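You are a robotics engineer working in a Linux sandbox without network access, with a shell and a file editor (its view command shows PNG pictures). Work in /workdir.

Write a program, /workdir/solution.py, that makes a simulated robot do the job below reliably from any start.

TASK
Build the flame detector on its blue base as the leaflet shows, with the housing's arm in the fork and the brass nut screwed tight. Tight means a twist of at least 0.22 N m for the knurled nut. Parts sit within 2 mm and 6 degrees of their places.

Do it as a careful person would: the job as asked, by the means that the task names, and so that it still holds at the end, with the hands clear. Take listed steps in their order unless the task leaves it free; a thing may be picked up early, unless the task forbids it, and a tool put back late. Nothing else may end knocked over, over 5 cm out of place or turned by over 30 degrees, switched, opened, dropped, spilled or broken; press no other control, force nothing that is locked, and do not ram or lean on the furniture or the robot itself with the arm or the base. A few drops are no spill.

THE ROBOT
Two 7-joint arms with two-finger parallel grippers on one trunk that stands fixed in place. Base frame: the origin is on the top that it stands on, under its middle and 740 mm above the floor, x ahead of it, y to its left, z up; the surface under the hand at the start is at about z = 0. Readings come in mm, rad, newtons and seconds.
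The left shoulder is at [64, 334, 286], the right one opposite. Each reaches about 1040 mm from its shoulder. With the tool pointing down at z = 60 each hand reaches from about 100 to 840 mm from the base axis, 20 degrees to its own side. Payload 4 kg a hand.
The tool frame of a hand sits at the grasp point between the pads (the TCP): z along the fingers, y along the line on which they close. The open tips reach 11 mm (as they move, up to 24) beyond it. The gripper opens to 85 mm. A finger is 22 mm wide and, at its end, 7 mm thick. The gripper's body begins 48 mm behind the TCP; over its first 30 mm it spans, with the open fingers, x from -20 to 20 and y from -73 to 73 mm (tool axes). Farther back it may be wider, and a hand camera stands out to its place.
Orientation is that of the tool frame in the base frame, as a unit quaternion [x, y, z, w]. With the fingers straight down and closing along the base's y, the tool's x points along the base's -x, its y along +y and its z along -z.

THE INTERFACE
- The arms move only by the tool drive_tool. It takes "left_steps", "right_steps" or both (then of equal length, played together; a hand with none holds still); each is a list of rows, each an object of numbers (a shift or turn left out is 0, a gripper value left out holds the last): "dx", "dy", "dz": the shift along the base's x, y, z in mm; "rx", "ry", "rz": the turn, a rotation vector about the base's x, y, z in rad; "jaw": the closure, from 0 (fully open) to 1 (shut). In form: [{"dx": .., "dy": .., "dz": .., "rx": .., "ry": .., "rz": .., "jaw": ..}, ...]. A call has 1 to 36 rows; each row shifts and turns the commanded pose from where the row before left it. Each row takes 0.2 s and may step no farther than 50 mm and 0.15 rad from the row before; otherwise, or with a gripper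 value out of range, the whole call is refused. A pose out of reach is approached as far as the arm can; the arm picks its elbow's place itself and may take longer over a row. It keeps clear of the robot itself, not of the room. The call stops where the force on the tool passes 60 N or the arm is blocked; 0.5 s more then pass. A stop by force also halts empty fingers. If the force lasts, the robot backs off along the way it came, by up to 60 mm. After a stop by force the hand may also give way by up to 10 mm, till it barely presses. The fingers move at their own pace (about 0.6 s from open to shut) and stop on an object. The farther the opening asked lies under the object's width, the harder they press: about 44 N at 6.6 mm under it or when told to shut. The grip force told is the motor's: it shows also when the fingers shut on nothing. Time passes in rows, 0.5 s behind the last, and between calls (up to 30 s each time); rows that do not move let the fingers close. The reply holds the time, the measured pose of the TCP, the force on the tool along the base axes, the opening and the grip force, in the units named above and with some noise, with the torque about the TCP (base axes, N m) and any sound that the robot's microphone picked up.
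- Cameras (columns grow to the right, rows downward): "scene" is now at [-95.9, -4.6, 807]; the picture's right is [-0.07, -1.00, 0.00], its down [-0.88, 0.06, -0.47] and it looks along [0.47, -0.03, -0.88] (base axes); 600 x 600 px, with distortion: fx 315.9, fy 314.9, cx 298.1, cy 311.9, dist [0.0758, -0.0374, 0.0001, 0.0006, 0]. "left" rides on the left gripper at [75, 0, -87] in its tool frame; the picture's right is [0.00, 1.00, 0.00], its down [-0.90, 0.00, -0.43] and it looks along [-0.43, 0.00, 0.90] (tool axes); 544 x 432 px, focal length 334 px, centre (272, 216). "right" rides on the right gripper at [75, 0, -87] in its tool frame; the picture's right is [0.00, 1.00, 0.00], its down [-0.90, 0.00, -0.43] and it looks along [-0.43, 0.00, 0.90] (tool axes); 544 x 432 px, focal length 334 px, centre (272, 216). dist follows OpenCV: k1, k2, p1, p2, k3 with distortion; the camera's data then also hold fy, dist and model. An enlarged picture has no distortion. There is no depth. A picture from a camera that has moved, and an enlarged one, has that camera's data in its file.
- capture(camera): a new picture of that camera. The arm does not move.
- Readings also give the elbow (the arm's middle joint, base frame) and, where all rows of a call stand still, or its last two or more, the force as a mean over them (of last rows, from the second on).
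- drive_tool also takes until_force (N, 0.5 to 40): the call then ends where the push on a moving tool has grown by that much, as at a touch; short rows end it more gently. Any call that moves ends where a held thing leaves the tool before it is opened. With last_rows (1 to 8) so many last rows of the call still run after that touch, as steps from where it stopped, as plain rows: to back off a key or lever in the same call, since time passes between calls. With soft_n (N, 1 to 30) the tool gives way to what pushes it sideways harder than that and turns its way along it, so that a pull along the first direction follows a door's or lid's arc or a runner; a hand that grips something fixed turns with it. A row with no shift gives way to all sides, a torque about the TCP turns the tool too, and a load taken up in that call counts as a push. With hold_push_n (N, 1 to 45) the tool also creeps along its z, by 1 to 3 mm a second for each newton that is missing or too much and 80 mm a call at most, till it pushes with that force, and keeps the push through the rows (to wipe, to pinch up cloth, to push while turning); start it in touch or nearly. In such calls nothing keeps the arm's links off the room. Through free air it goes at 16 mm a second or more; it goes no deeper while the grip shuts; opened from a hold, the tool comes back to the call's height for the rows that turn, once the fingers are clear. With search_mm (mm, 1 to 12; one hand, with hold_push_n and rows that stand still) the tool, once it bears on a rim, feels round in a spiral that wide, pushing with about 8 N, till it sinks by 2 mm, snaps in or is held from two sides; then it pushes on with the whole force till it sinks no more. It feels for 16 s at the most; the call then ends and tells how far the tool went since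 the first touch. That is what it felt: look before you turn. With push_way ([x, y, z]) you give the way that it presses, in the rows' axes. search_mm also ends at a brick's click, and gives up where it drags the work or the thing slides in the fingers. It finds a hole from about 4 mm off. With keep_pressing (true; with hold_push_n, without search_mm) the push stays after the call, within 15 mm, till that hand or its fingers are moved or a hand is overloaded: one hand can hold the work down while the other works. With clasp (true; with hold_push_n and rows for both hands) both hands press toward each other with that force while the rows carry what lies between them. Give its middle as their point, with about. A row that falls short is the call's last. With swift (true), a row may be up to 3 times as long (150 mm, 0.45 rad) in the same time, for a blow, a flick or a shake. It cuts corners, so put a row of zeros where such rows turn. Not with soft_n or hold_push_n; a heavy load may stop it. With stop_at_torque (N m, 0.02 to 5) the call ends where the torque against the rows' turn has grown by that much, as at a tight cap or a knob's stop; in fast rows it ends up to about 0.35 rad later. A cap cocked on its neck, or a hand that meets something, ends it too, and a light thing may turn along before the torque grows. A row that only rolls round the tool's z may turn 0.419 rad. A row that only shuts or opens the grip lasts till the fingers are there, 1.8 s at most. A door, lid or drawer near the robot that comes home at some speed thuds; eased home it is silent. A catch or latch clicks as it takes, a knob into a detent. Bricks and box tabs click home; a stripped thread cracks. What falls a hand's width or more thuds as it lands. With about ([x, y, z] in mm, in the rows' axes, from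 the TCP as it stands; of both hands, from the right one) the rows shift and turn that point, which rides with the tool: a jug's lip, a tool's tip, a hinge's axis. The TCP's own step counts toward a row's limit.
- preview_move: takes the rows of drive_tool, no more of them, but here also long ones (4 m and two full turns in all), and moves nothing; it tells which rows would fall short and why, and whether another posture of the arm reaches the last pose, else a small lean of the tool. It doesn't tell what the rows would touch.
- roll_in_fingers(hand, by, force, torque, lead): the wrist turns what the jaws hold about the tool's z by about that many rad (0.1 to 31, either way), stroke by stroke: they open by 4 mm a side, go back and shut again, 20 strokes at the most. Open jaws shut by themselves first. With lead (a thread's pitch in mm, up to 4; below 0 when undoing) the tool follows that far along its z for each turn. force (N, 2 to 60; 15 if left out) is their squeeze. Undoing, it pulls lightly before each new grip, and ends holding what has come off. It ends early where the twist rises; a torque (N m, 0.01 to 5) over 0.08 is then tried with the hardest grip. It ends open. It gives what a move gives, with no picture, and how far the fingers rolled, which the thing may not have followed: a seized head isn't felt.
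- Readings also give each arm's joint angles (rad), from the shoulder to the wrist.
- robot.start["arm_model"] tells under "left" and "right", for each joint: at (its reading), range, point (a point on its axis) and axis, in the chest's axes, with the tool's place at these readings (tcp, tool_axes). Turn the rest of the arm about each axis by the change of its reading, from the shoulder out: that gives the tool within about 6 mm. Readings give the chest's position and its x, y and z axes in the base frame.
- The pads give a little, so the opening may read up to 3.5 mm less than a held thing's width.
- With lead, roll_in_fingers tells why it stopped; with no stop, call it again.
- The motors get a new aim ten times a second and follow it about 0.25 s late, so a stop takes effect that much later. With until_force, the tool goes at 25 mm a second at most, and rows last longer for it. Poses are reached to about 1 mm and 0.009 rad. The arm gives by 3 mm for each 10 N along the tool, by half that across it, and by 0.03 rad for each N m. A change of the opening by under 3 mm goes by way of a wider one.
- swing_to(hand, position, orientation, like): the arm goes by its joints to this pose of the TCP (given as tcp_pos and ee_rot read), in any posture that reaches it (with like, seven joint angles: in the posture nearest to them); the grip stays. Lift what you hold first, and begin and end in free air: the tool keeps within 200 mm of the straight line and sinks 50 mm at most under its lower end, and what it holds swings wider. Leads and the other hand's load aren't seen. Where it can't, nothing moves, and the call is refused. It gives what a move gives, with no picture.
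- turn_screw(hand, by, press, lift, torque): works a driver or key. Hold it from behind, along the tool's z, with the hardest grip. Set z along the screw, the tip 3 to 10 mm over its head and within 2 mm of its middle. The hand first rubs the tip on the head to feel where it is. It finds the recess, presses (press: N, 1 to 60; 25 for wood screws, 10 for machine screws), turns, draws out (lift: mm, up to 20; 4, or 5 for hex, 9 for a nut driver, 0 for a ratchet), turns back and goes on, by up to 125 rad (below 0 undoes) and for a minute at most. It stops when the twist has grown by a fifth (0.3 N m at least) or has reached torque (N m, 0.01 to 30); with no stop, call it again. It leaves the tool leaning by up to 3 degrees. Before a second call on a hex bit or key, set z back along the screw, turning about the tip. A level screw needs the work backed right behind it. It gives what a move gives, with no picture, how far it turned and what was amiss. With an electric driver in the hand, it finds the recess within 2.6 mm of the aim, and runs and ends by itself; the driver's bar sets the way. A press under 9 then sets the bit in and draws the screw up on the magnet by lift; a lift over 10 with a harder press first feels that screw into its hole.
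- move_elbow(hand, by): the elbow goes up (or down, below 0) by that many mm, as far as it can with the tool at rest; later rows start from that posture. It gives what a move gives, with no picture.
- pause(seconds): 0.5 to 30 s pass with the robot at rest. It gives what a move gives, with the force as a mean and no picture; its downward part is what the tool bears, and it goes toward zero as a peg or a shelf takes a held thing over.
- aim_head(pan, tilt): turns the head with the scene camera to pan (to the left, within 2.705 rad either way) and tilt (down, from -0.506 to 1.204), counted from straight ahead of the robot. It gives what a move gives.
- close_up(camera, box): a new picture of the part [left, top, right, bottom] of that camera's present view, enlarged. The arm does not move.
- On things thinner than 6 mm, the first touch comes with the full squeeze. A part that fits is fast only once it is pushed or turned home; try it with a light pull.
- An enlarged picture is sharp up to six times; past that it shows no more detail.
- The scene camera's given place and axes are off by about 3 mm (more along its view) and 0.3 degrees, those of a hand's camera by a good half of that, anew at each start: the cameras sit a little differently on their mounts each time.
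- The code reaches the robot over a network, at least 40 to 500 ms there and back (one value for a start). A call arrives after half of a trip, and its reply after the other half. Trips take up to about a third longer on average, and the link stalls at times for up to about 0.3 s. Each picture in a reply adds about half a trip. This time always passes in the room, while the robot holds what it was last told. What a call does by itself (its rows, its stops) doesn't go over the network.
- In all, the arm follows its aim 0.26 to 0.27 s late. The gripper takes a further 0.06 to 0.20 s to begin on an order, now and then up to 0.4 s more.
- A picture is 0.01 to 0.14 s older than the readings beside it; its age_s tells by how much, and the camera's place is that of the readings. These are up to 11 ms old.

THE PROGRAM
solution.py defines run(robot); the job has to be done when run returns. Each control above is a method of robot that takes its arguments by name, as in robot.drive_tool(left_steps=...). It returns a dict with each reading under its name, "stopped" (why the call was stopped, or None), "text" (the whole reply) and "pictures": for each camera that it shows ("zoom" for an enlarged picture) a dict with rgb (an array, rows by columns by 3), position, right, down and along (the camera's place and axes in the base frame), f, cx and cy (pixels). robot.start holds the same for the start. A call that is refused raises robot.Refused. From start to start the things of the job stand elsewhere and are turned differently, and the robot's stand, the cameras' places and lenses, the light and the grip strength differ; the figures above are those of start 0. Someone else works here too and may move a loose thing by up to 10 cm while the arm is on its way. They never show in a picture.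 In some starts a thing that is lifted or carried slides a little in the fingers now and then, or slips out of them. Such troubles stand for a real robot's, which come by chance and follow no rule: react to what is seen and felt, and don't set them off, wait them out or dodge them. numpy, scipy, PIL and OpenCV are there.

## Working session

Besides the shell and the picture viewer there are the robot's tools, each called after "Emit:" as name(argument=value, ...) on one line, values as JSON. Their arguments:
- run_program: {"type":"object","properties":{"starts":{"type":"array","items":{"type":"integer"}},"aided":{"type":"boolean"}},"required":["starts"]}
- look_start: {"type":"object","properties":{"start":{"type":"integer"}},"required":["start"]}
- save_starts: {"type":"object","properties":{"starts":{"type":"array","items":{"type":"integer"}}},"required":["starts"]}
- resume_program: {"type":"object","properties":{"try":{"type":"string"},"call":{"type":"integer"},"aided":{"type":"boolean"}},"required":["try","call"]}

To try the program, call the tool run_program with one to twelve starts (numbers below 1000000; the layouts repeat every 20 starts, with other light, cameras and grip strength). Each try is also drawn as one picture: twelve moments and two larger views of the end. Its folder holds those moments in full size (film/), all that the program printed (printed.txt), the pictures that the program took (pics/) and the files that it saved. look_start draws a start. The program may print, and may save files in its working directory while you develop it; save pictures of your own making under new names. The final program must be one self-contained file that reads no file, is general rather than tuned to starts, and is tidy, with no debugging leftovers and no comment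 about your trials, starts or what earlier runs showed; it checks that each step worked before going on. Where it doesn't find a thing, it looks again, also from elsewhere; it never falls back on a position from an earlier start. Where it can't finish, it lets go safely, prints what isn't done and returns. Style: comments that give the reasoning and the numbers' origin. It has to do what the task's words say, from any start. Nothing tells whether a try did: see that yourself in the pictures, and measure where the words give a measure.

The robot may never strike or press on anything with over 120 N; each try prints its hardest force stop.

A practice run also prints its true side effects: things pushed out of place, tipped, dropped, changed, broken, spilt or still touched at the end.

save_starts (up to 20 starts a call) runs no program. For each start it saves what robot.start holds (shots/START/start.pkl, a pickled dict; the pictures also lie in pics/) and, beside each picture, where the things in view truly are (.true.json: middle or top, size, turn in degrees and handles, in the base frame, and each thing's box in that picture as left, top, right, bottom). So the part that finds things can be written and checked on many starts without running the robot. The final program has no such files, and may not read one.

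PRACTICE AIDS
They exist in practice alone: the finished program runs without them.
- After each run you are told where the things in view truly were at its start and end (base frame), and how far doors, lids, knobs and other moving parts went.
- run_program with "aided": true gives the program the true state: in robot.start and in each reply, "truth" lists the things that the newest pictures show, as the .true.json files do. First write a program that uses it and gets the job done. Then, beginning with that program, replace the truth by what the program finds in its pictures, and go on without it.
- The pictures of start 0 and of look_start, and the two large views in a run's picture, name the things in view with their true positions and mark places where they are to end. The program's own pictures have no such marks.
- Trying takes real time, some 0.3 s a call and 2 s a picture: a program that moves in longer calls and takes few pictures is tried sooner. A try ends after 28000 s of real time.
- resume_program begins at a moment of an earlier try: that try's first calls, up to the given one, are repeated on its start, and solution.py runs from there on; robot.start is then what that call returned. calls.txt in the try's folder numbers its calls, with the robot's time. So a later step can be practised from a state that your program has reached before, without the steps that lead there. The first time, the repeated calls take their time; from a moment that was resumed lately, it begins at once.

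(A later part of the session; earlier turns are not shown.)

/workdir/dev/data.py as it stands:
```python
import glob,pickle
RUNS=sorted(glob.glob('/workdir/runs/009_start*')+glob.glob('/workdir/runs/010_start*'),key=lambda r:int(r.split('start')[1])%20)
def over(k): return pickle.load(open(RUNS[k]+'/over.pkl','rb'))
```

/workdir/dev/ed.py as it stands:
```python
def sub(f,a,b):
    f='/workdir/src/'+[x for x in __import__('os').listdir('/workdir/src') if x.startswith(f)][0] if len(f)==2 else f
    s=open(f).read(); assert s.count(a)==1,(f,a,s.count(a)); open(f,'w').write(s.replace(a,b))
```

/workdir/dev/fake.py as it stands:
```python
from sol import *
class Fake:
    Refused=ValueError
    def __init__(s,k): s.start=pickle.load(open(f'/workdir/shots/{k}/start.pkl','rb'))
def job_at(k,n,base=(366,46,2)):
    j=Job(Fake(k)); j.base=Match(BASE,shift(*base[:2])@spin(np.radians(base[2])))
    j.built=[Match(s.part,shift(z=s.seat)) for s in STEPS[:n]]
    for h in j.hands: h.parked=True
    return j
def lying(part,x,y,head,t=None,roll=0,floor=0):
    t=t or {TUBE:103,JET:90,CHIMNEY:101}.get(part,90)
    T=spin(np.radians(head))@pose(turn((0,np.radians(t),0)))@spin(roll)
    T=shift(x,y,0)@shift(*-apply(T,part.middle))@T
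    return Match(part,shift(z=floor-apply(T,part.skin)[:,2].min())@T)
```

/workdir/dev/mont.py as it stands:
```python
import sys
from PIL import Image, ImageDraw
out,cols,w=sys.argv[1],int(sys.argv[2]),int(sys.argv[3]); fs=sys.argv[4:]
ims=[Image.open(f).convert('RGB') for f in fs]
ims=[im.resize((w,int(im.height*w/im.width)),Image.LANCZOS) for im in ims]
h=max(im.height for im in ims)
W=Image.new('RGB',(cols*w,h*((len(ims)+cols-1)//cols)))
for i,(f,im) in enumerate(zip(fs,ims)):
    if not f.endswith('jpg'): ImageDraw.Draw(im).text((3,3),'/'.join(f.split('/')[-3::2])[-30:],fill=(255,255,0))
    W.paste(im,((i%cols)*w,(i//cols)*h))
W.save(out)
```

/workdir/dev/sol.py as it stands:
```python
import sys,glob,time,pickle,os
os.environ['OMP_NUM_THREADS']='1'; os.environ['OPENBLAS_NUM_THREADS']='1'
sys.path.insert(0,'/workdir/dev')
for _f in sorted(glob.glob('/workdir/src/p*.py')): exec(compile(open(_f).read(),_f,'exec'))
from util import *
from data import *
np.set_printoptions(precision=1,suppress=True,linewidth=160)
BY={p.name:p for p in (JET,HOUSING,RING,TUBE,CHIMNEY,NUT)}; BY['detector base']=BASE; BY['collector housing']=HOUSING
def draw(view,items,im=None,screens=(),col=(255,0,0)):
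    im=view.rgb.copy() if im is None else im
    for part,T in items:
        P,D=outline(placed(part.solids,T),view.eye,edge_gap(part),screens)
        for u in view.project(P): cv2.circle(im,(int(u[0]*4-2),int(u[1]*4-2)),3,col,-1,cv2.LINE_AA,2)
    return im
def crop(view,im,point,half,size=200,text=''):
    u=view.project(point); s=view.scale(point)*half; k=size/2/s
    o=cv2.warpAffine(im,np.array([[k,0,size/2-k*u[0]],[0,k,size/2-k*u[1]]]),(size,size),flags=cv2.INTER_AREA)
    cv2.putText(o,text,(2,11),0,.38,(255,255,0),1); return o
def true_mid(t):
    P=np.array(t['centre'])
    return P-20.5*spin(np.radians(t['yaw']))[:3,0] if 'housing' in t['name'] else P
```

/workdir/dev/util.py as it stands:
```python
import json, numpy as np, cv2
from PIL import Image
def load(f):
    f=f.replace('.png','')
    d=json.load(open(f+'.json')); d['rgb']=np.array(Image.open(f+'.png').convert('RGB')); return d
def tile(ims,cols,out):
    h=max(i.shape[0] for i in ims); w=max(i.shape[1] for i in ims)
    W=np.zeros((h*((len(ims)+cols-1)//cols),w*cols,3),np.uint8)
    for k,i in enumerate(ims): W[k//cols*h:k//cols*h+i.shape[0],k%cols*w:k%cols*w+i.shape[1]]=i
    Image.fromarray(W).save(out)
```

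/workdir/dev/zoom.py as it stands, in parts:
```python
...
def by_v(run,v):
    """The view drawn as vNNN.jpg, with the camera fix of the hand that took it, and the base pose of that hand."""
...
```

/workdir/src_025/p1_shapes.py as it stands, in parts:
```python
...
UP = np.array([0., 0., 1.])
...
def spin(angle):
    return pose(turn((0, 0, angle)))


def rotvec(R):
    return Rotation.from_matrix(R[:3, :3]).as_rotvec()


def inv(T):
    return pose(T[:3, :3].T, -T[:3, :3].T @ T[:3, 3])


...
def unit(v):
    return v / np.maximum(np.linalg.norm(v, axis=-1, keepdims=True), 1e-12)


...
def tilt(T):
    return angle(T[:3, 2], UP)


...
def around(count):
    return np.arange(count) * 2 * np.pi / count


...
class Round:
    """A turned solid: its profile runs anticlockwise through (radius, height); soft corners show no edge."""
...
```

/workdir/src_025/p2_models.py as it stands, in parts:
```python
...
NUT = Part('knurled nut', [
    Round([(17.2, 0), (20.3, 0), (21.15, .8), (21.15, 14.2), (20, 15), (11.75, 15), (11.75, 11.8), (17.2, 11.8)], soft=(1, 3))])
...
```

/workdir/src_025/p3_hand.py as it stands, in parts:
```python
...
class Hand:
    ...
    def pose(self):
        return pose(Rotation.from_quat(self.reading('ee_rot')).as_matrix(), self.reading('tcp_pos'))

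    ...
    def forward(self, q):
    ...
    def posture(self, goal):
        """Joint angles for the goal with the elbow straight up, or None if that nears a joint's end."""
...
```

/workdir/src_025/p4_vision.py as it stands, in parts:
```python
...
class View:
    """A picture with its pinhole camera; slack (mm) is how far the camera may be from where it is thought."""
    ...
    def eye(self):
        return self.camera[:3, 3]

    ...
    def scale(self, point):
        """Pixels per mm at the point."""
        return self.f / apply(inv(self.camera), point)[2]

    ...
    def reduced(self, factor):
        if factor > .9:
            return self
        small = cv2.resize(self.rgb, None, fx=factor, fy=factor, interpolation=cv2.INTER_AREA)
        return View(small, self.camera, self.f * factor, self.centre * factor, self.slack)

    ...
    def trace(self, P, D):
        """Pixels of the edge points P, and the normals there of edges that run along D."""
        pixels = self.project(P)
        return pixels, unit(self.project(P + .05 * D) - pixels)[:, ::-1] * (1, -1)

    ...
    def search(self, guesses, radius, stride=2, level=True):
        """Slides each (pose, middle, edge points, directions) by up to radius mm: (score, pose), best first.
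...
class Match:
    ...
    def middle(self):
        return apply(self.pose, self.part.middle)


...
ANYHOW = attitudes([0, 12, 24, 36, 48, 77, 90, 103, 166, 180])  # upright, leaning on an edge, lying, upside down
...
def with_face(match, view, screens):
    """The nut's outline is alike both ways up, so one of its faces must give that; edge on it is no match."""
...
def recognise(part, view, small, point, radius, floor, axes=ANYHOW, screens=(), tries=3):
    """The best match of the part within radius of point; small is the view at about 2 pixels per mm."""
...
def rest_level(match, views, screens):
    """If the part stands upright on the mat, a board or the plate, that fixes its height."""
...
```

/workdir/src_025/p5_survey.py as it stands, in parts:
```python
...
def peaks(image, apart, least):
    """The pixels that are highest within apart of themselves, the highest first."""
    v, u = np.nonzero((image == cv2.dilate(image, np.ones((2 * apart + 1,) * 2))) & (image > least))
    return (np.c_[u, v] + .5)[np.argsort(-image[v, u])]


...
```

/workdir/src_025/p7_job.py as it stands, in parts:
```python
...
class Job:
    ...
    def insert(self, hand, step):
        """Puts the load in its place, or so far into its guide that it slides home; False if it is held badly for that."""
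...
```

View /workdir/m.png

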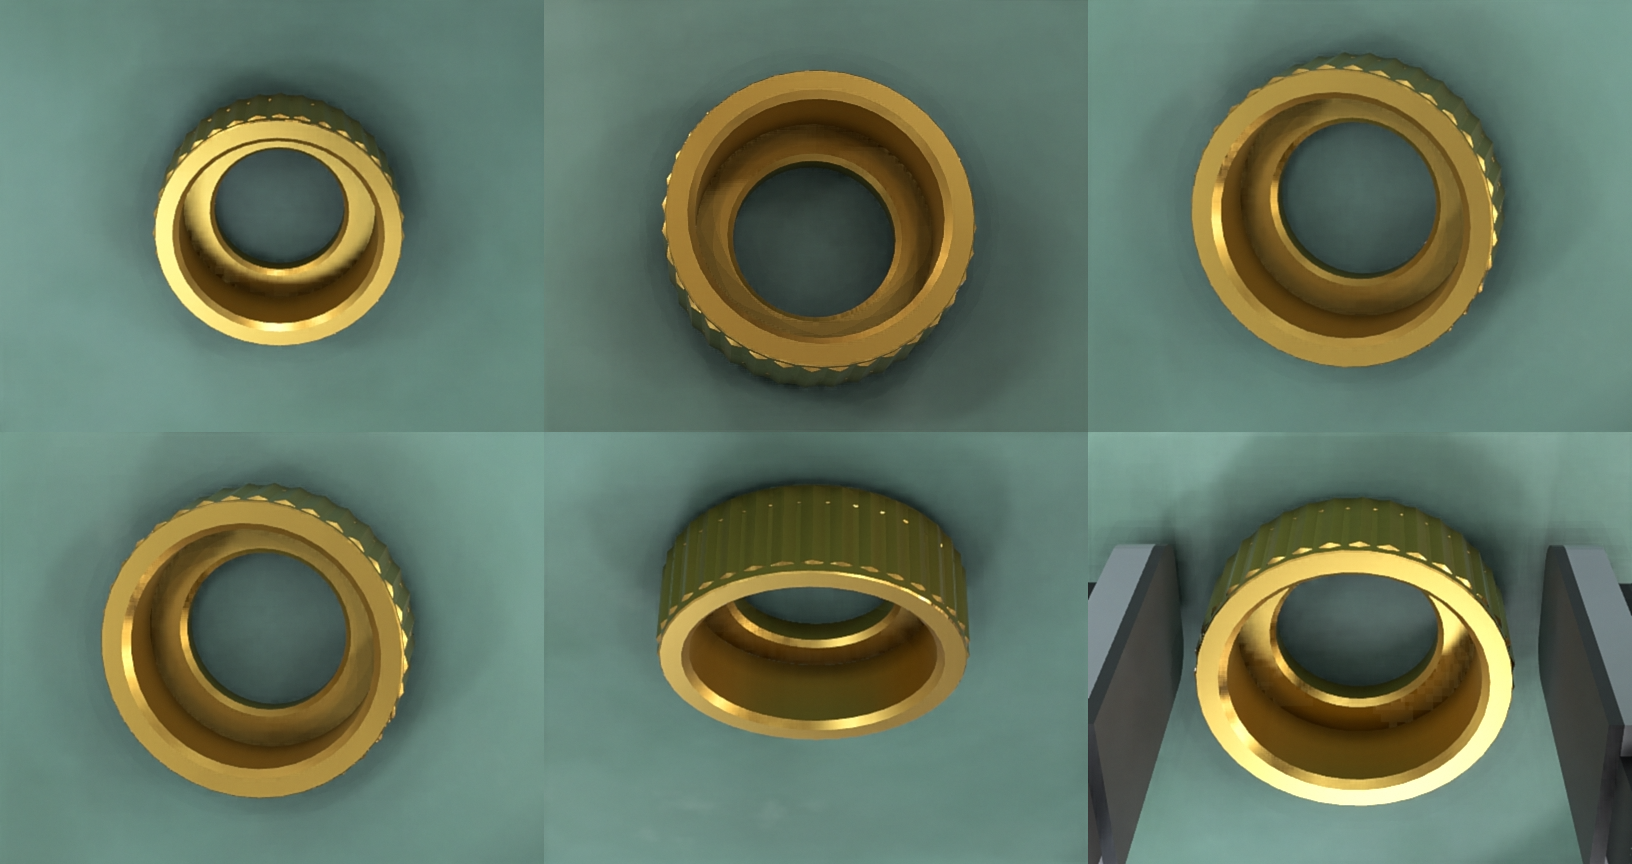

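```bash
cd /workdir/dev; cat > t_nut2.py <<'E'
from sol import *
from scipy.optimize import minimize
V={v:View(*d,.3) for v,d in pickle.load(open('/tmp/nutviews.pkl','rb')).items()}
a=around(180)
def ev(w,c,r,z,mask=None):
    P=np.c_[c[0]+r*np.cos(a),c[1]+r*np.sin(a),z+0*a]; D=np.c_[-np.sin(a),np.cos(a),0*a]
    px,n=w.trace(P,D); gx,gy,g=w.gradient; at=(px-.5).astype(np.float32)[None]
    X,Y=cv2.remap(gx,at,None,1)[0],cv2.remap(gy,at,None,1)[0]
    s=np.sqrt(((X*n[:,:1]+Y*n[:,1:])**2).mean(1)); t=np.sqrt(((X*n[:,1:]-Y*n[:,:1])**2).mean(1))
    s=np.maximum(s-1.5*t,0); return (s/(s+.04)).mean()
C={}
for v,w in V.items():
    best=max(((ev(w,(378.5+dx,-291.5+dy),r,15)+ev(w,(378.5+dx,-291.5+dy),r2,15),dx,dy,r,r2) for dx in np.arange(-4,4,.5) for dy in np.arange(-4,4,.5) for r in (20.2,20.5,20.8) for r2 in (17.3,17.6,17.9)))
    res=minimize(lambda x:-ev(w,x[:2],x[2],15)-ev(w,x[:2],x[3],15),[378.5+best[1],-291.5+best[2],*best[3:]],method='Nelder-Mead',options=dict(initial_simplex=np.array([378.5+best[1],-291.5+best[2],*best[3:]])+np.r_[np.zeros((1,4)),.3*np.eye(4)]))
    C[v]=res.x[:2]; print(v,['%.2f'%x for x in res.x],'%.2f'%res.fun)
rs=np.arange(10,22.5,.1); zs=np.arange(-1,16.5,.2)
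H=np.array([[np.mean([ev(w,C[v],r,z) for v,w in V.items()]) for r in rs] for z in zs],np.float32)
for u,v in peaks(H,3,.12)[:14].astype(int): print('r %.1f z %.1f (from its lower end %.1f) %.2f'%(rs[u],zs[v],15-zs[v],H[v,u]))
Image.fromarray(cv2.resize(np.clip(H[::-1]/H.max()*255,0,255).astype(np.uint8),None,fx=4,fy=8)).save('/workdir/m.png')
E
python3 t_nut2.py
```

```text
103 ['378.19', '-291.11', '20.83', '17.98'] -1.30
105 ['377.58', '-290.97', '20.79', '17.98'] -1.24
106 ['377.69', '-291.07', '20.88', '17.98'] -1.52
108 ['375.50', '-292.52', '21.26', '16.91'] -1.22
111 ['376.60', '-292.68', '20.98', '18.02'] -1.44
114 ['375.82', '-292.65', '20.92', '18.02'] -1.12
117 ['377.94', '-291.54', '20.84', '18.01'] -1.11
120 ['376.27', '-292.46', '20.96', '18.00'] -1.41
123 ['378.18', '-291.63', '20.79', '17.96'] -1.26
143 ['378.19', '-291.49', '20.83', '18.01'] -1.13
144 ['377.90', '-291.52', '20.96', '18.01'] -1.52
r 17.0 z 14.0 (from its lower end 1.0) 0.71
r 20.9 z 15.0 (from its lower end 0.0) 0.64
r 11.7 z 3.2 (from its lower end 11.8) 0.63
r 18.0 z 15.0 (from its lower end 0.0) 0.59
r 12.5 z 4.2 (from its lower end 10.8) 0.52
r 11.6 z 0.4 (from its lower end 14.6) 0.49
r 13.5 z 8.2 (from its lower end 6.8) 0.32
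r 21.3 z 1.4 (from its lower end 13.6) 0.30
r 16.6 z 8.2 (from its lower end 6.8) 0.30
r 20.9 z -0.2 (from its lower end 15.2) 0.28
r 14.8 z 2.2 (from its lower end 12.8) 0.26
r 19.3 z -0.8 (from its lower end 15.8) 0.26
r 13.5 z 11.0 (from its lower end 4.0) 0.26
r 14.3 z 2.6 (from its lower end 12.4) 0.25
```

```bash
cd /workdir/dev; cat > t_nut3.py <<'E'
from zoom import *
def test(run):
    vs=[(int(m.group(1)),[float(x) for x in m.group(2).split()],int(m.group(3))) for l in open('/workdir/runs/%s/log.txt'%run) if (m:=re.search(r'recognise v(\d+) knurled nut sh [\d.]+ sc \d+ \[([^\]]*)\].* tilt (\d+)',l))]
    out=[]
    for v,p,t in vs[:7]:
        w=by_v(run,v)[0]; p=np.array([p[0],p[1],10.]); small=w.reduced(2/w.scale(p))
        m=rest_level(with_face(recognise(NUT,w,small,p,16,0,ANYHOW,[],8),w,[]),[w],[])
        out.append('v%d %d>%.0f %.2f z%.0f'%(v,t,np.degrees(tilt(m.pose)),m.share,m.middle[2]))
    print(run,out,flush=True)
for r in sys.argv[1:]: test(r)
E
R1="026_start82 026_start80 025_start83 023_start55"; R2="026_start89 025_start80 025_start89 023_start57 023_start71"
python3 t_nut3.py $R1 > /tmp/a1 & python3 t_nut3.py $R2 > /tmp/a2; wait; cat /tmp/a1 /tmp/a2
python3 - <<'E'
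from ed import sub
sub('p2','''    Round([(17.2, 0), (20.3, 0), (21.15, .8), (21.15, 14.2), (20, 15), (11.75, 15), (11.75, 11.8), (17.2, 11.8)], soft=(1, 3))])''',
'''    Round([(18, 0), (20.9, 0), (21.15, .8), (21.15, 14.2), (20, 15), (11.75, 15), (11.75, 11.8), (12.5, 10.8), (17, 10.8),
           (17, 1)], soft=(2, 3, 8))])''')
E
echo new; python3 t_nut3.py $R1 > /tmp/a1 & python3 t_nut3.py $R2 > /tmp/a2; wait; cat /tmp/a1 /tmp/a2
```

```text
026_start82 ['v18 0>0 0.83 z7', 'v25 168>168 0.56 z11', 'v98 168>168 0.56 z11', 'v103 168>168 0.58 z12', 'v106 165>166 0.55 z10', 'v109 166>166 0.53 z11', 'v112 166>166 0.53 z11']
026_start80 ['v5 0>0 0.91 z16', 'v10 89>89 0.64 z24', 'v15 179>180 0.68 z8', 'v92 164>165 0.58 z10', 'v95 168>169 0.58 z9', 'v100 179>179 0.68 z8', 'v105 89>89 0.58 z22']
025_start83 ['v92 15>16 0.75 z11']
023_start55 ['v92 0>0 0.89 z16']
026_start89 ['v5 0>0 0.89 z8', 'v10 92>92 0.60 z21', 'v15 169>169 0.61 z9', 'v101 164>164 0.60 z10', 'v103 169>169 0.57 z7', 'v106 164>164 0.60 z10', 'v109 169>168 0.57 z10']
025_start80 ['v5 0>0 0.91 z16', 'v7 0>0 0.90 z16', 'v9 0>0 0.91 z16', 'v11 0>0 0.89 z16', 'v13 0>0 0.89 z16', 'v90 0>0 0.90 z16']
025_start89 ['v5 0>0 0.89 z8', 'v7 0>0 0.92 z8', 'v9 0>0 0.91 z8', 'v11 0>0 0.92 z8', 'v13 0>0 0.92 z8', 'v89 0>0 0.90 z8']
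023_start57 ['v70 0>0 0.84 z8']
023_start71 ['v70 13>14 0.80 z12']
new
026_start82 ['v18 0>0 0.85 z7', 'v25 168>180 0.90 z7', 'v98 168>180 0.90 z7', 'v103 168>180 0.89 z7', 'v106 165>180 0.88 z7', 'v109 166>180 0.89 z8', 'v112 166>180 0.89 z8']
026_start80 ['v5 0>0 0.93 z16', 'v10 89>90 0.81 z22', 'v15 179>180 0.92 z8', 'v92 164>180 0.93 z8', 'v95 168>180 0.93 z8', 'v100 179>180 0.91 z8', 'v105 89>90 0.80 z20']
025_start83 ['v92 15>13 0.80 z12']
023_start55 ['v92 0>0 0.94 z16']
026_start89 ['v5 0>0 0.91 z8', 'v10 92>90 0.87 z21', 'v15 169>180 0.93 z7', 'v101 164>180 0.93 z7', 'v103 169>180 0.94 z5', 'v106 164>180 0.94 z7', 'v109 169>180 0.94 z7']
025_start80 ['v5 0>0 0.93 z16', 'v7 0>0 0.93 z16', 'v9 0>0 0.93 z16', 'v11 0>0 0.91 z16', 'v13 0>0 0.92 z16', 'v90 0>0 0.92 z16']
025_start89 ['v5 0>0 0.91 z8', 'v7 0>0 0.94 z8', 'v9 0>0 0.94 z8', 'v11 0>0 0.95 z8', 'v13 0>0 0.95 z8', 'v89 0>0 0.93 z8']
023_start57 ['v70 0>0 0.85 z8']
023_start71 ['v70 13>14 0.87 z12']
```

```bash
cd /workdir; ls runs/026_start80/film | head -20; sed -n 455,466p runs/026_start80/calls.txt; python3 - <<'E'
import pickle,numpy as np
s=pickle.load(open('/workdir/shots/0/start.pkl','rb'))
np.set_printoptions(precision=2,suppress=True)
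for k,v in s['arm_model']['right'].items(): print(k,np.array(v).tolist())
E
grep -l "forearm\|upper arm\|elbow leant" runs/*/log.txt; grep -h "leant" runs/*/log.txt | sed 's/[0-9]* N//' | sort | uniq -c
```

```text
00_0s.png
01_36s.png
02_82s.png
03_126s.png
04_164s.png
05_215s.png
06_273s.png
07_342s.png
08_423s.png
09_568s.png
10_691s.png
11_856s.png
455 668.2 s drive_tool
456 668.2 s close_up
457 669.9 s preview_move
458 672.3 s drive_tool
459 672.4 s close_up
460 676.0 s drive_tool
461 676.8 s drive_tool
462 677.7 s drive_tool
463 678.5 s drive_tool
464 680.2 s drive_tool
465 681.6 s drive_tool
466 682.4 s drive_tool
at [0.77667, 0.37053, -0.03229, 1.47061, 0.01134, 1.3001, 2.33211]
range [[-3.05433, 3.05433], [-2.19911, 2.19911], [-3.05433, 3.05433], [0.03491, 2.53073], [-3.05433, 3.05433], [-2.04204, 2.04204], [-3.05433, 3.05433]]
point [[60.0, -330.0, -128.3], [63.8, -333.8, 0.0], [122.6, -285.0, 196.1], [172.3, -227.2, 392.3], [306.2, -77.2, 336.7], [376.4, -3.2, 308.5], [376.3, -2.9, 141.0]]
axis [[0.0, 0.0, 1.0], [-0.701, 0.7132, 0.0], [-0.2583, -0.2539, -0.9321], [-0.7221, 0.6917, 0.0117], [-0.6644, -0.6981, 0.2669], [-0.7242, 0.6895, 0.0008], [0.0002, -0.0009, 1.0]]
slides [False, False, False, False, False, False, False]
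tcp [376.2, -2.8, -1.0]
tool_axes [[-1.0, -0.0005, 0.0002], [-0.0005, 1.0, 0.0009], [-0.0002, 0.0009, -1.0]]
runs/026_start80/log.txt
      5    TEXT ['the right forearm leant on something, up to ']
```

```bash
cd /workdir/dev; cat > t_elb.py <<'E'
from fake import *
from scipy.optimize import least_squares
j=job_at(0,0); h=j.hands[1]
z=unit(np.array([-.145,-.845,-.526])); d=spin(np.radians(-69))[:3,0]; x=unit(d-UP*(d@z)/z[2]); T=pose(np.c_[x,np.cross(z,x),z],(387,-271,52))
print('x',x*100)
q=h.posture(T); print('elbow up',q,h.forward(q)[1][[1,3,5]])
for q3 in np.linspace(0,-1.4,8):
    def f(v):
        qq=np.insert(v,2,q3); S=h.forward(qq)[0]; return np.r_[S[:3,3]-T[:3,3],300*rotvec(S@inv(T))]
    q=np.insert(least_squares(f,np.delete(q,2)).x,2,q3); print(np.round(q,2).tolist(),h.forward(q)[1][[3,5]].round().tolist())
E
python3 t_elb.py; cd ..; python3 dev/mont.py m.png 2 700 runs/026_start80/film/09_568s.png runs/026_start80/film/10_691s.png; grep "q3" runs/026_start80/log.txt | grep -B12 "#460" | sed 's/.*#\([0-9]*\) .*\(q3.*q7 [-0-9.]*\).*/\1 \2/' | tr '\n' ';'
```

```text
x [ 20.8 -54.2  81.4]
elbow up [ 0.7  1.   0.   1.7  0.6  1.4 -2.6] [[  63.9 -334.   285.6]
 [ 338.6  -99.2  501. ]
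 [ 431.7  -11.   213.9]]
[0.71, 1.03, 0.0, 1.69, 0.59, 1.36, -2.57] [[339.0, -99.0, 501.0], [432.0, -11.0, 214.0]]
[0.58, 1.05, -0.2, 1.68, 0.71, 1.45, -2.69] [[368.0, -135.0, 496.0], [432.0, -11.0, 214.0]]
[0.46, 1.09, -0.4, 1.68, 0.81, 1.55, -2.8] [[397.0, -171.0, 482.0], [432.0, -11.0, 214.0]]
[0.34, 1.15, -0.6, 1.67, 0.91, 1.67, -2.91] [[423.0, -207.0, 459.0], [432.0, -11.0, 214.0]]
[0.24, 1.24, -0.8, 1.67, 1.01, 1.82, -3.01] [[448.0, -243.0, 426.0], [432.0, -11.0, 214.0]]
[0.15, 1.36, -1.0, 1.66, 1.1, 1.98, -3.11] [[467.0, -276.0, 380.0], [432.0, -11.0, 214.0]]
[0.09, 1.5, -1.2, 1.66, 1.19, 2.16, -3.21] [[479.0, -302.0, 323.0], [432.0, -11.0, 214.0]]
[0.05, 1.65, -1.4, 1.66, 1.27, 2.36, -3.31] [[480.0, -318.0, 258.0], [432.0, -11.0, 214.0]]
430 q3 -1.18 q7 0.38;434 q3 -0.08 q7 0.57;436 q3 -2.16 q7 -1.89;439 q3 -2.17 q7 -1.86;440 q3 -2.19 q7 -1.86;443 q3 -2.18 q7 -1.86;445 q3 -2.18 q7 -1.86;449 q3 -1.93 q7 0.24;450 q3 -1.93 q7 0.29;451 q3 -1.93 q7 0.29;455 q3 -1.34 q7 -0.25;458 q3 -1.32 q7 -1.03;460 q3 -1.40 q7 -1.05;
```

View /workdir/m.png

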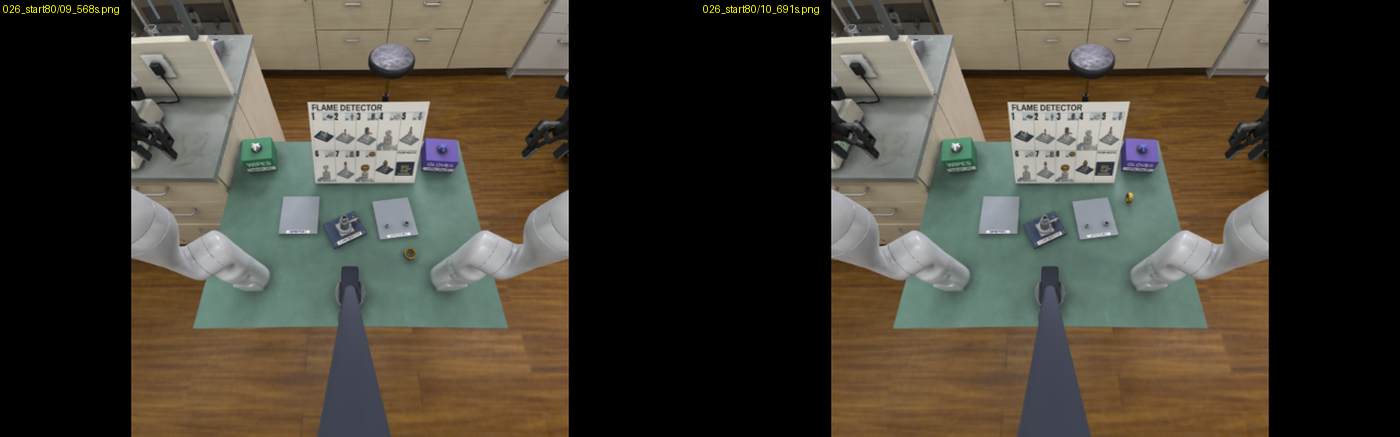

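```bash
cd /workdir; cat > solution.py <<'E'
def run(robot):
    s = robot.start
    for k in ('right_joint angles', 'right_elbow', 'right_tcp_pos', 'right_ee_rot'): print(k, s[k])
    robot.aim_head(pan=-.3, tilt=1.0)
    robot.capture(camera='scene')
E
```

```text
(no output)
```

Emit:
resume_program(try="026_start80", call=460)

```text
start 80: the program ran to its end; ended at 677 s after 2 calls; force stops 0; side effects: none; picture: runs/027_start80/film.png
truly, at the start (base frame, mm): detector base middle [244.0, 19.0, 33.0], turned -64.0 degrees; flame jet middle [430.0, -246.0, 18.0], turned 5.0 degrees; collector housing middle [278.0, 205.0, 33.0], turned -90.0 degrees; insulator ring middle [271.0, -351.0, 4.0], turned -82.0 degrees; collector tube middle [372.0, -9.0, 18.0], turned -6.0 degrees; insulator ring middle [421.0, -157.0, 4.0], turned -43.0 degrees; castle chimney middle [495.0, 269.0, 15.0], turned -117.0 degrees; knurled nut middle [350.0, 165.0, 16.0], turned -90.0 degrees; flame detector leaflet middle [558.0, -65.0, 133.0], turned -90.0 degrees; detector small parts board middle [295.0, -178.0, 11.0], turned -82.0 degrees; green wipes box middle [580.0, 385.0, 40.0], turned -82.0 degrees; detector metal parts board middle [310.0, 200.0, 4.0], turned -90.0 degrees; purple glove carton middle [580.0, -385.0, 35.0], turned -96.0 degrees
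truly, at the end (base frame, mm): detector base middle [244.0, 19.0, 33.0], turned -64.0 degrees; collector housing middle [252.0, 0.0, 65.0], turned -64.0 degrees; castle chimney middle [242.0, 17.0, 104.0], turned -155.0 degrees; knurled nut middle [376.0, -321.0, 21.0], turned 0.0 degrees; detector small parts board middle [295.0, -178.0, 11.0], turned -82.0 degrees; purple glove carton middle [580.0, -385.0, 35.0], turned -96.0 degrees; flame detector leaflet middle [558.0, -65.0, 133.0], turned -90.0 degrees; green wipes box middle [580.0, 385.0, 40.0], turned -82.0 degrees
truly, parts that move: centrifuge stop key slides from 0 (shut) to 2 (open) mm: -0 at the start, -0 to -0 on the way, -0 at the end; centrifuge start key slides from 0 (shut) to 2 (open) mm: -0 at the start, -0 to -0 on the way, -0 at the end
right_joint angles [-1.77, -1.841, -1.396, 1.693, -0.848, 1.585, -1.049]
right_elbow [128.7, 67.3, 170.5]
right_tcp_pos [387.0, -271.2, 52.0]
right_ee_rot [0.665, -0.579, 0.252, 0.4]
```

```bash
cd /workdir; ls runs/027_start80/pics | tail -4; python3 - <<'E'
from PIL import Image
import glob
f=sorted(glob.glob('/workdir/runs/027_start80/pics/*scene.png'))[-1]
Image.open(f).resize((900,900)).save('/workdir/m.png')
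E
grep -h "q3" runs/02[2356]*/log.txt | sed 's/.*q3 \([-0-9.]*\).*/\1/' | python3 -c "
import sys,numpy as np
a=np.abs([float(x) for x in sys.stdin]); print(len(a),np.percentile(a,[50,75,90,95,99,100]))"
```

```text
503_scene.json
503_scene.png
2747 [0.61 0.88 1.2  1.35 2.37 2.49]
```

View /workdir/m.png

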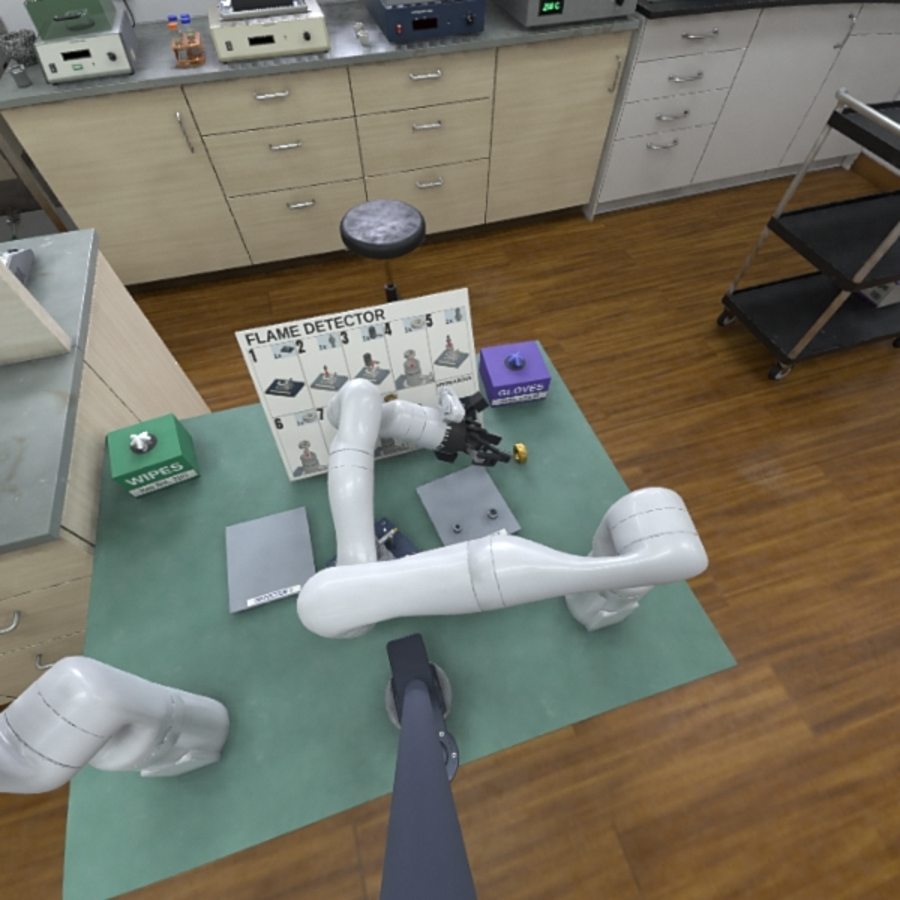

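```bash
cd /workdir; cat > solution.py <<'E'
def run(robot):
    def show(tag, s): print(tag, s['right_joint angles'], s['right_elbow'], s['right_tcp_pos'], s['stopped'], '%.1f' % s['t'])
    s = robot.move_elbow(hand='right', by=300); show('up', s); print(s['text'][:200] if 'elbow' in s['text'][:20] else [l for l in s['text'].split('\n') if not l.startswith(('left_', 'right_', 'chest', 'head', 't:'))])
    s = robot.move_elbow(hand='right', by=300); show('up', s)
    for k in range(2):
        s = robot.drive_tool(right_steps=[dict(dz=5, dy=8, dx=1.4)] * 5); show('back', s)
    s = robot.move_elbow(hand='right', by=300); show('up', s)
    for k in range(2):
        s = robot.drive_tool(right_steps=[dict(dz=-5, dy=-8, dx=-1.4)] * 5); show('in', s)
E
```

```text
(no output)
```

Emit:
resume_program(try="026_start80", call=460)

```text
start 80: the program ran to its end; ended at 688 s after 7 calls; force stops 0; side effects: none; picture: runs/028_start80/film.png
truly, at the start (base frame, mm): detector base middle [244.0, 19.0, 33.0], turned -64.0 degrees; flame jet middle [430.0, -246.0, 18.0], turned 5.0 degrees; collector housing middle [278.0, 205.0, 33.0], turned -90.0 degrees; insulator ring middle [271.0, -351.0, 4.0], turned -82.0 degrees; collector tube middle [372.0, -9.0, 18.0], turned -6.0 degrees; insulator ring middle [421.0, -157.0, 4.0], turned -43.0 degrees; castle chimney middle [495.0, 269.0, 15.0], turned -117.0 degrees; knurled nut middle [350.0, 165.0, 16.0], turned -90.0 degrees; flame detector leaflet middle [558.0, -65.0, 133.0], turned -90.0 degrees; detector small parts board middle [295.0, -178.0, 11.0], turned -82.0 degrees; green wipes box middle [580.0, 385.0, 40.0], turned -82.0 degrees; detector metal parts board middle [310.0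, 200.0, 4.0], turned -90.0 degrees; purple glove carton middle [580.0, -385.0, 35.0], turned -96.0 degrees
truly, at the end (base frame, mm): detector base middle [244.0, 19.0, 33.0], turned -64.0 degrees; collector housing middle [252.0, 0.0, 65.0], turned -64.0 degrees; castle chimney middle [242.0, 17.0, 104.0], turned -155.0 degrees; knurled nut middle [376.0, -321.0, 21.0], turned 0.0 degrees; detector small parts board middle [295.0, -178.0, 11.0], turned -82.0 degrees; purple glove carton middle [580.0, -385.0, 35.0], turned -96.0 degrees; flame detector leaflet middle [558.0, -65.0, 133.0], turned -90.0 degrees; centrifuge stop key middle [451.0, 804.0, 166.0], slid to -0.0 (shut 0.0, open 2.0); green wipes box middle [580.0, 385.0, 40.0], turned -82.0 degrees; centrifuge start key middle [451.0, 844.0, 166.0], slid to -0.0 (shut 0.0, open 2.0)
truly, parts that move: centrifuge stop key slides from 0 (shut) to 2 (open) mm: -0 at the start, -0 to -0 on the way, -0 at the end; centrifuge start key slides from 0 (shut) to 2 (open) mm: -0 at the start, -0 to -0 on the way, -0 at the end
up [-2.084, -1.114, -2.494, 1.703, 0.157, 1.14, -2.065] [231.8, 8.4, 468.5] [387.1, -271.4, 52.1] None 679.0
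['hardest press of base, trunk or arm so far: 47 N', 'stops so far: 1']
up [-2.309, -1.023, -2.868, 1.714, 0.457, 1.211, -2.372] [287.0, -52.5, 505.1] [387.1, -271.4, 52.3] None 680.6
back [-2.187, -1.026, -2.735, 1.597, 0.323, 1.318, -2.238] [254.4, -24.6, 504.3] [394.2, -230.6, 77.2] None 682.2
back [-2.091, -1.045, -2.615, 1.47, 0.218, 1.442, -2.131] [228.5, -5.8, 495.7] [400.8, -191.5, 102.5] None 683.8
up [-2.218, -1.002, -2.85, 1.473, 0.368, 1.48, -2.283] [258.2, -37.5, 509.9] [400.9, -191.2, 102.4] None 685.1
in [-2.155, -1.038, -2.679, 1.595, 0.283, 1.309, -2.197] [247.0, -18.6, 496.1] [394.3, -231.1, 77.1] None 686.7
in [-2.14, -1.084, -2.59, 1.705, 0.241, 1.15, -2.152] [246.1, -7.5, 479.6] [386.8, -271.2, 52.0] None 688.4
```

```bash
cd /workdir; python3 - <<'E'
import re,glob
for f in sorted(glob.glob('runs/0[12]*/log.txt')):
    if f[5:8]<'019': continue
    out=[];last=False
    for l in open(f):
        m=re.search(r'#(\d+) .*?\[([^\]]*)\] t([\d.]+).*q3 ([-\d.]+)',l)
        if m:
            big=abs(float(m.group(4)))>1.7
            if big and not last: out.append('#%s (%s) t%s q3 %s'%(m.group(1),','.join('%.0f'%float(x) for x in m.group(2).split()),m.group(3),m.group(4)))
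            last=big
    if out: print(f[5:16],out[:4])
E
grep -c "FALSE POS" runs/02*/log.txt runs/019*/log.txt | grep -v ":0"; grep -B5 "FALSE POS" runs/026_start80/log.txt | cut -c1-140; n=$(grep -B1 "FALSE POS" runs/026_start80/log.txt | head -1 | sed 's/ *v\([0-9]*\).*/\1/'); python3 dev/mont.py m.png 2 544 runs/026_start80/v$(printf %03d $((n-1))).jpg runs/026_start80/v$(printf %03d $n).jpg; tail -22 runs/026_start83/log.txt | head -12 | cut -c1-170 | sed 's/  */ /g'
```

```text
019_start42 ['#288 (141,100,93) t0.0 q3 -2.21']
019_start46 ['#151 (106,-53,106) t0.6 q3 -2.04', '#235 (278,-23,148) t0.5 q3 -1.73']
022_start55 ['#345 (105,-30,93) t0.3 q3 -1.98']
022_start56 ['#23 (155,90,165) t0.5 q3 -2.42']
024_start83 ['#59 (388,259,112) t0.1 q3 -1.75']
024_start89 ['#549 (398,-87,57) t57.0 q3 -2.08']
026_start80 ['#436 (350,88,70) t44.7 q3 -2.16']
026_start89 ['#655 (329,-129,83) t45.4 q3 -2.09']
runs/026_start80/log.txt:1
> inspect left housing
   v50 inspect housing sh 0.71 sc 171 [242.5  17.9  40.4] t0.1 h-64 moved [-0.4 -0.1  0.3]
   v51 arm sh 0.70 [242.4  18.   40.4] t0.2 h-64
   (false test)
   v52 inspect ring sh 0.67 sc 11 [239.5  11.1  71.5] t12.5 h-63 moved [-1.2 -1.4 -0.9]
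   FALSE POSITIVE
> set_down right
!! TROUBLE in set_down there is no room to put the insulator ring down
SAB trouble Trouble('there is no room to put the insulator ring down')
> recover
> set_down right
!! TROUBLE in set_down there is no room to put the insulator ring down
Traceback (most recent call last):
 File "solution.py", line 2039, in _scramble
 File "solution.py", line 1742, in set_down
<run_path>.Trouble: there is no room to put the insulator ring down

During handling of the above exception, another exception occurred:
```

View /workdir/m.png

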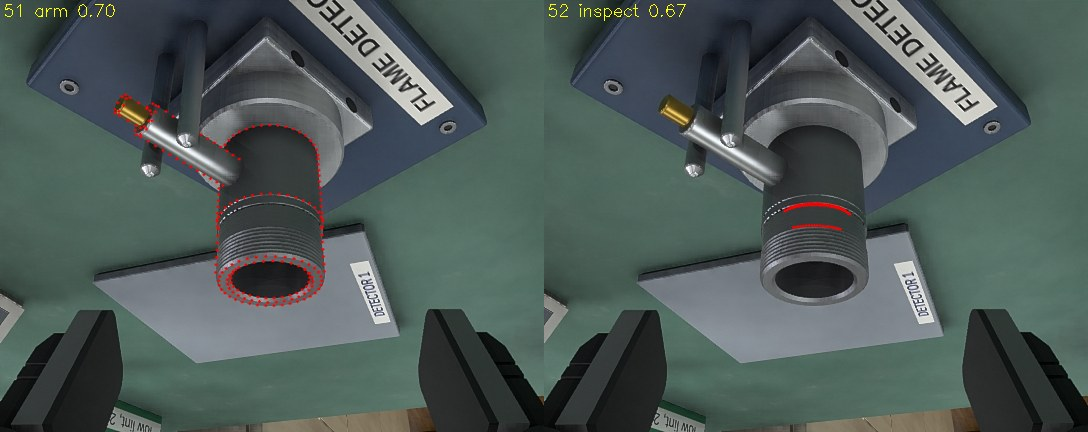

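```bash
cd /workdir; python3 - <<'E'
import re,glob,collections,numpy as np
S=collections.defaultdict(list)
for f in sorted(glob.glob('runs/0[12]*/log.txt')):
    if f[5:8]<'019': continue
    L=open(f).read().split('\n')
    for i,l in enumerate(L):
        m=re.search(r'v\d+ inspect (\w+) sh ([\d.]+) sc (-?\d+) \[([^\]]*)\]',l)
        if m and 'false test' not in L[i-1] and any('false test' in x or '> screw' in x for x in L[i+1:i+3]):
            z=float(m.group(4).split()[2]); S[m.group(1)+('1' if m.group(1)=='ring' and z<78 else '')].append((int(m.group(3)),float(m.group(2))))
for k,v in S.items(): print(k,len(v),sorted(v)[:5])
E
grep -n "hand.move\|self.move\|\.go(" src/*.py | cut -c1-150; grep -v PREVIEW runs/026_start89/log.txt | grep -B7 -A7 "TROUBLE in travel swing" | cut -c1-170 | sed 's/  */ /g'
```

```text
jet 36 [(25, 0.7), (29, 0.72), (29, 0.73), (32, 0.72), (32, 0.74)]
housing 36 [(151, 0.6), (151, 0.62), (161, 0.67), (166, 0.64), (166, 0.67)]
ring1 28 [(42, 0.66), (43, 0.66), (46, 0.61), (46, 0.65), (46, 0.67)]
tube 30 [(37, 0.68), (41, 0.69), (46, 0.78), (62, 0.7), (62, 0.71)]
ring 30 [(44, 0.66), (47, 0.66), (50, 0.72), (50, 0.75), (52, 0.72)]
chimney 27 [(135, 0.73), (137, 0.78), (148, 0.78), (150, 0.75), (150, 0.76)]
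nut 26 [(91, 0.69), (101, 0.73), (104, 0.81), (106, 0.75), (107, 0.83)]
src/p3_hand.py:157:            self.go(self.path(goal, 25))
src/p3_hand.py:163:        return bool(self.move(goal, step, until_force=force))
src/p7_job.py:116:            hand.go(path)
src/p7_job.py:124:            hand.go(hand.path(shift(-40, 0, 380 - hand.pose[2, 3]) @ hand.pose))
src/p7_job.py:127:                hand.move(T)
src/p7_job.py:129:                hand.move(shift(z=300 - hand.pose[2, 3]) @ hand.aim, 20)
src/p7_job.py:146:        hand.go(path, opening)
src/p7_job.py:384:        hand.move(shift(z=40) @ hand.pose, 10)
src/p7_job.py:418:        hand.move(thing.pose @ grip @ near, opening=width + SPARE)
src/p7_job.py:439:        hand.go(hand.path(shift(*30 * way) @ hand.aim, 10))
src/p7_job.py:447:        hand.move(hand.aim @ shift(z=-28), 8)
src/p7_job.py:448:        hand.move(hand.aim @ shift(z=-20), opening=70 if lowest(hand.aim, hand_boxes(70)).min() > 50 else None)
src/p7_job.py:497:            hand.move(shift(z=top + 14 - (hand.pose @ hand.load.pose)[2, 3]) @ hand.pose, 6)
src/p7_job.py:556:                hand.move(shift(z=25) @ hand.aim, 6)
 v102 with_face nut sh 0.57 sc 47 [440.9 -35.8 9.9] t20.5 h25 moved [2.2 0.9 7.5]
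> plan knurled nut knurled nut
 grip None cpu 1.5
 grip ('left', '[-12.2 -0.4 -4.7] t57.0 h-178', 'world', '[432.9 -39.2 24.8] t40.8 h-157') cpu 1.6
 (plan cpu 3)
> pick left knurled nut 
> rise right
!! TROUBLE in travel swing_to was refused: it found no way there; nothing moved
> recover
> survey
> rise right
!! TROUBLE in survey swing_to was refused: it found no way there; nothing moved
> recover
> survey
> rise right
```

```bash
cd /workdir; grep -v PREVIEW runs/026_start89/log.txt | grep -B22 "TROUBLE in travel swing" | grep "#" | tail -2 | cut -c1-170 | sed 's/  */ /g';  grep -v PREVIEW runs/026_start89/log.txt | grep -A12 "TROUBLE in survey swing" | cut -c1-170 | sed 's/  */ /g' | head -8; grep -A8 -B3 "TROUBLE in travel swing" runs/026_start89/log.txt | grep PREVIEW | cut -c1-200 | head -3; grep -n "swing_to" runs/026_start89/calls.txt | sed -n 12,30p | tr '\n' ';'; cat dev/t_bore.py | head -30
```

```text
 #408 t681 r drive n1 -> [228.8 -67.7 117.3] t45.4 h35 err [-0.4 0.5 -0.4] rot 0.5 F [ 0. -0.1 0.4] op 31.4 gf 0 q3 0.86 q7 -2.78 
 #413 settle x0 [440.7 -34.5 93.1] t0.3 h22 err [1.6 0.5 1.3] q3 1.09 q7 -2.67
!! TROUBLE in survey swing_to was refused: it found no way there; nothing moved
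> recover
> survey
> rise right
 #427 t721 r swing n0 -> [ 300.1 -480.5 359.8] t0.0 h-0 err [ 0.1 -80.5 59.8] rot 0.2 F [0.4 0.3 0.5] op 70.5 gf 0 q3 0.10 q7 0.55 
 base 0.59 531 [216.8 -75. 0. ] t0.0 h81
 knurled nut 0.71 144 [438.9 -35.1 14.2] t1.7 h178
 (survey cpu 7)
451:451 762.2 s swing_to;476:476 802.6 s swing_to;496:496 829.8 s swing_to;574:574 874.8 s swing_to;582:582 891.6 s swing_to;627:627 964.2 s swing_to;651:651 997.5 s swing_to;701:701 1101.0 s swing_to;760:760 1285.7 s swing_to;from zoom import *
ims=[]
for run,vs in {'020_start60':(20,27,32),'020_start65':(26,33,37),'021_start65':(40,50,62),'021_start60':(27,),'022_start63':(24,31),'022_start65':(41,48,56),'021_start69':(25,)}.items():
  for n in vs:
    v,B=by_v(run,n); sc=placed(HOUSING.solids,B@shift(z=40))
    H=spot_near(HOUSING,B@shift(z=40),v,[],4,LEVEL).pose; sc=placed(HOUSING.solids,H)+placed(JET.solids,H@shift(z=-5))
    t=time.time(); m=spot_in_bore(H[:3,3]+50*UP,v,sc); f=rate(RING,m.pose,v,sc,fresh=True)
    print(run,n,'%.2f %.0f fresh %.2f %.0f'%(m.share,m.score,f.share,f.score),m.middle-H[:3,3]*(1,1,0),'%.0f'%np.degrees(tilt(m.pose)),'%.1fs'%(time.time()-t))
    ims.append(crop(v,draw(v,[(RING,m.pose)],screens=sc),H[:3,3]+48*UP,19,220,'%d %.2f'%(n,m.share)))
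Image.fromarray(np.vstack([np.hstack(ims[:8]),np.hstack(ims[8:])])).save('/workdir/m.png')
```

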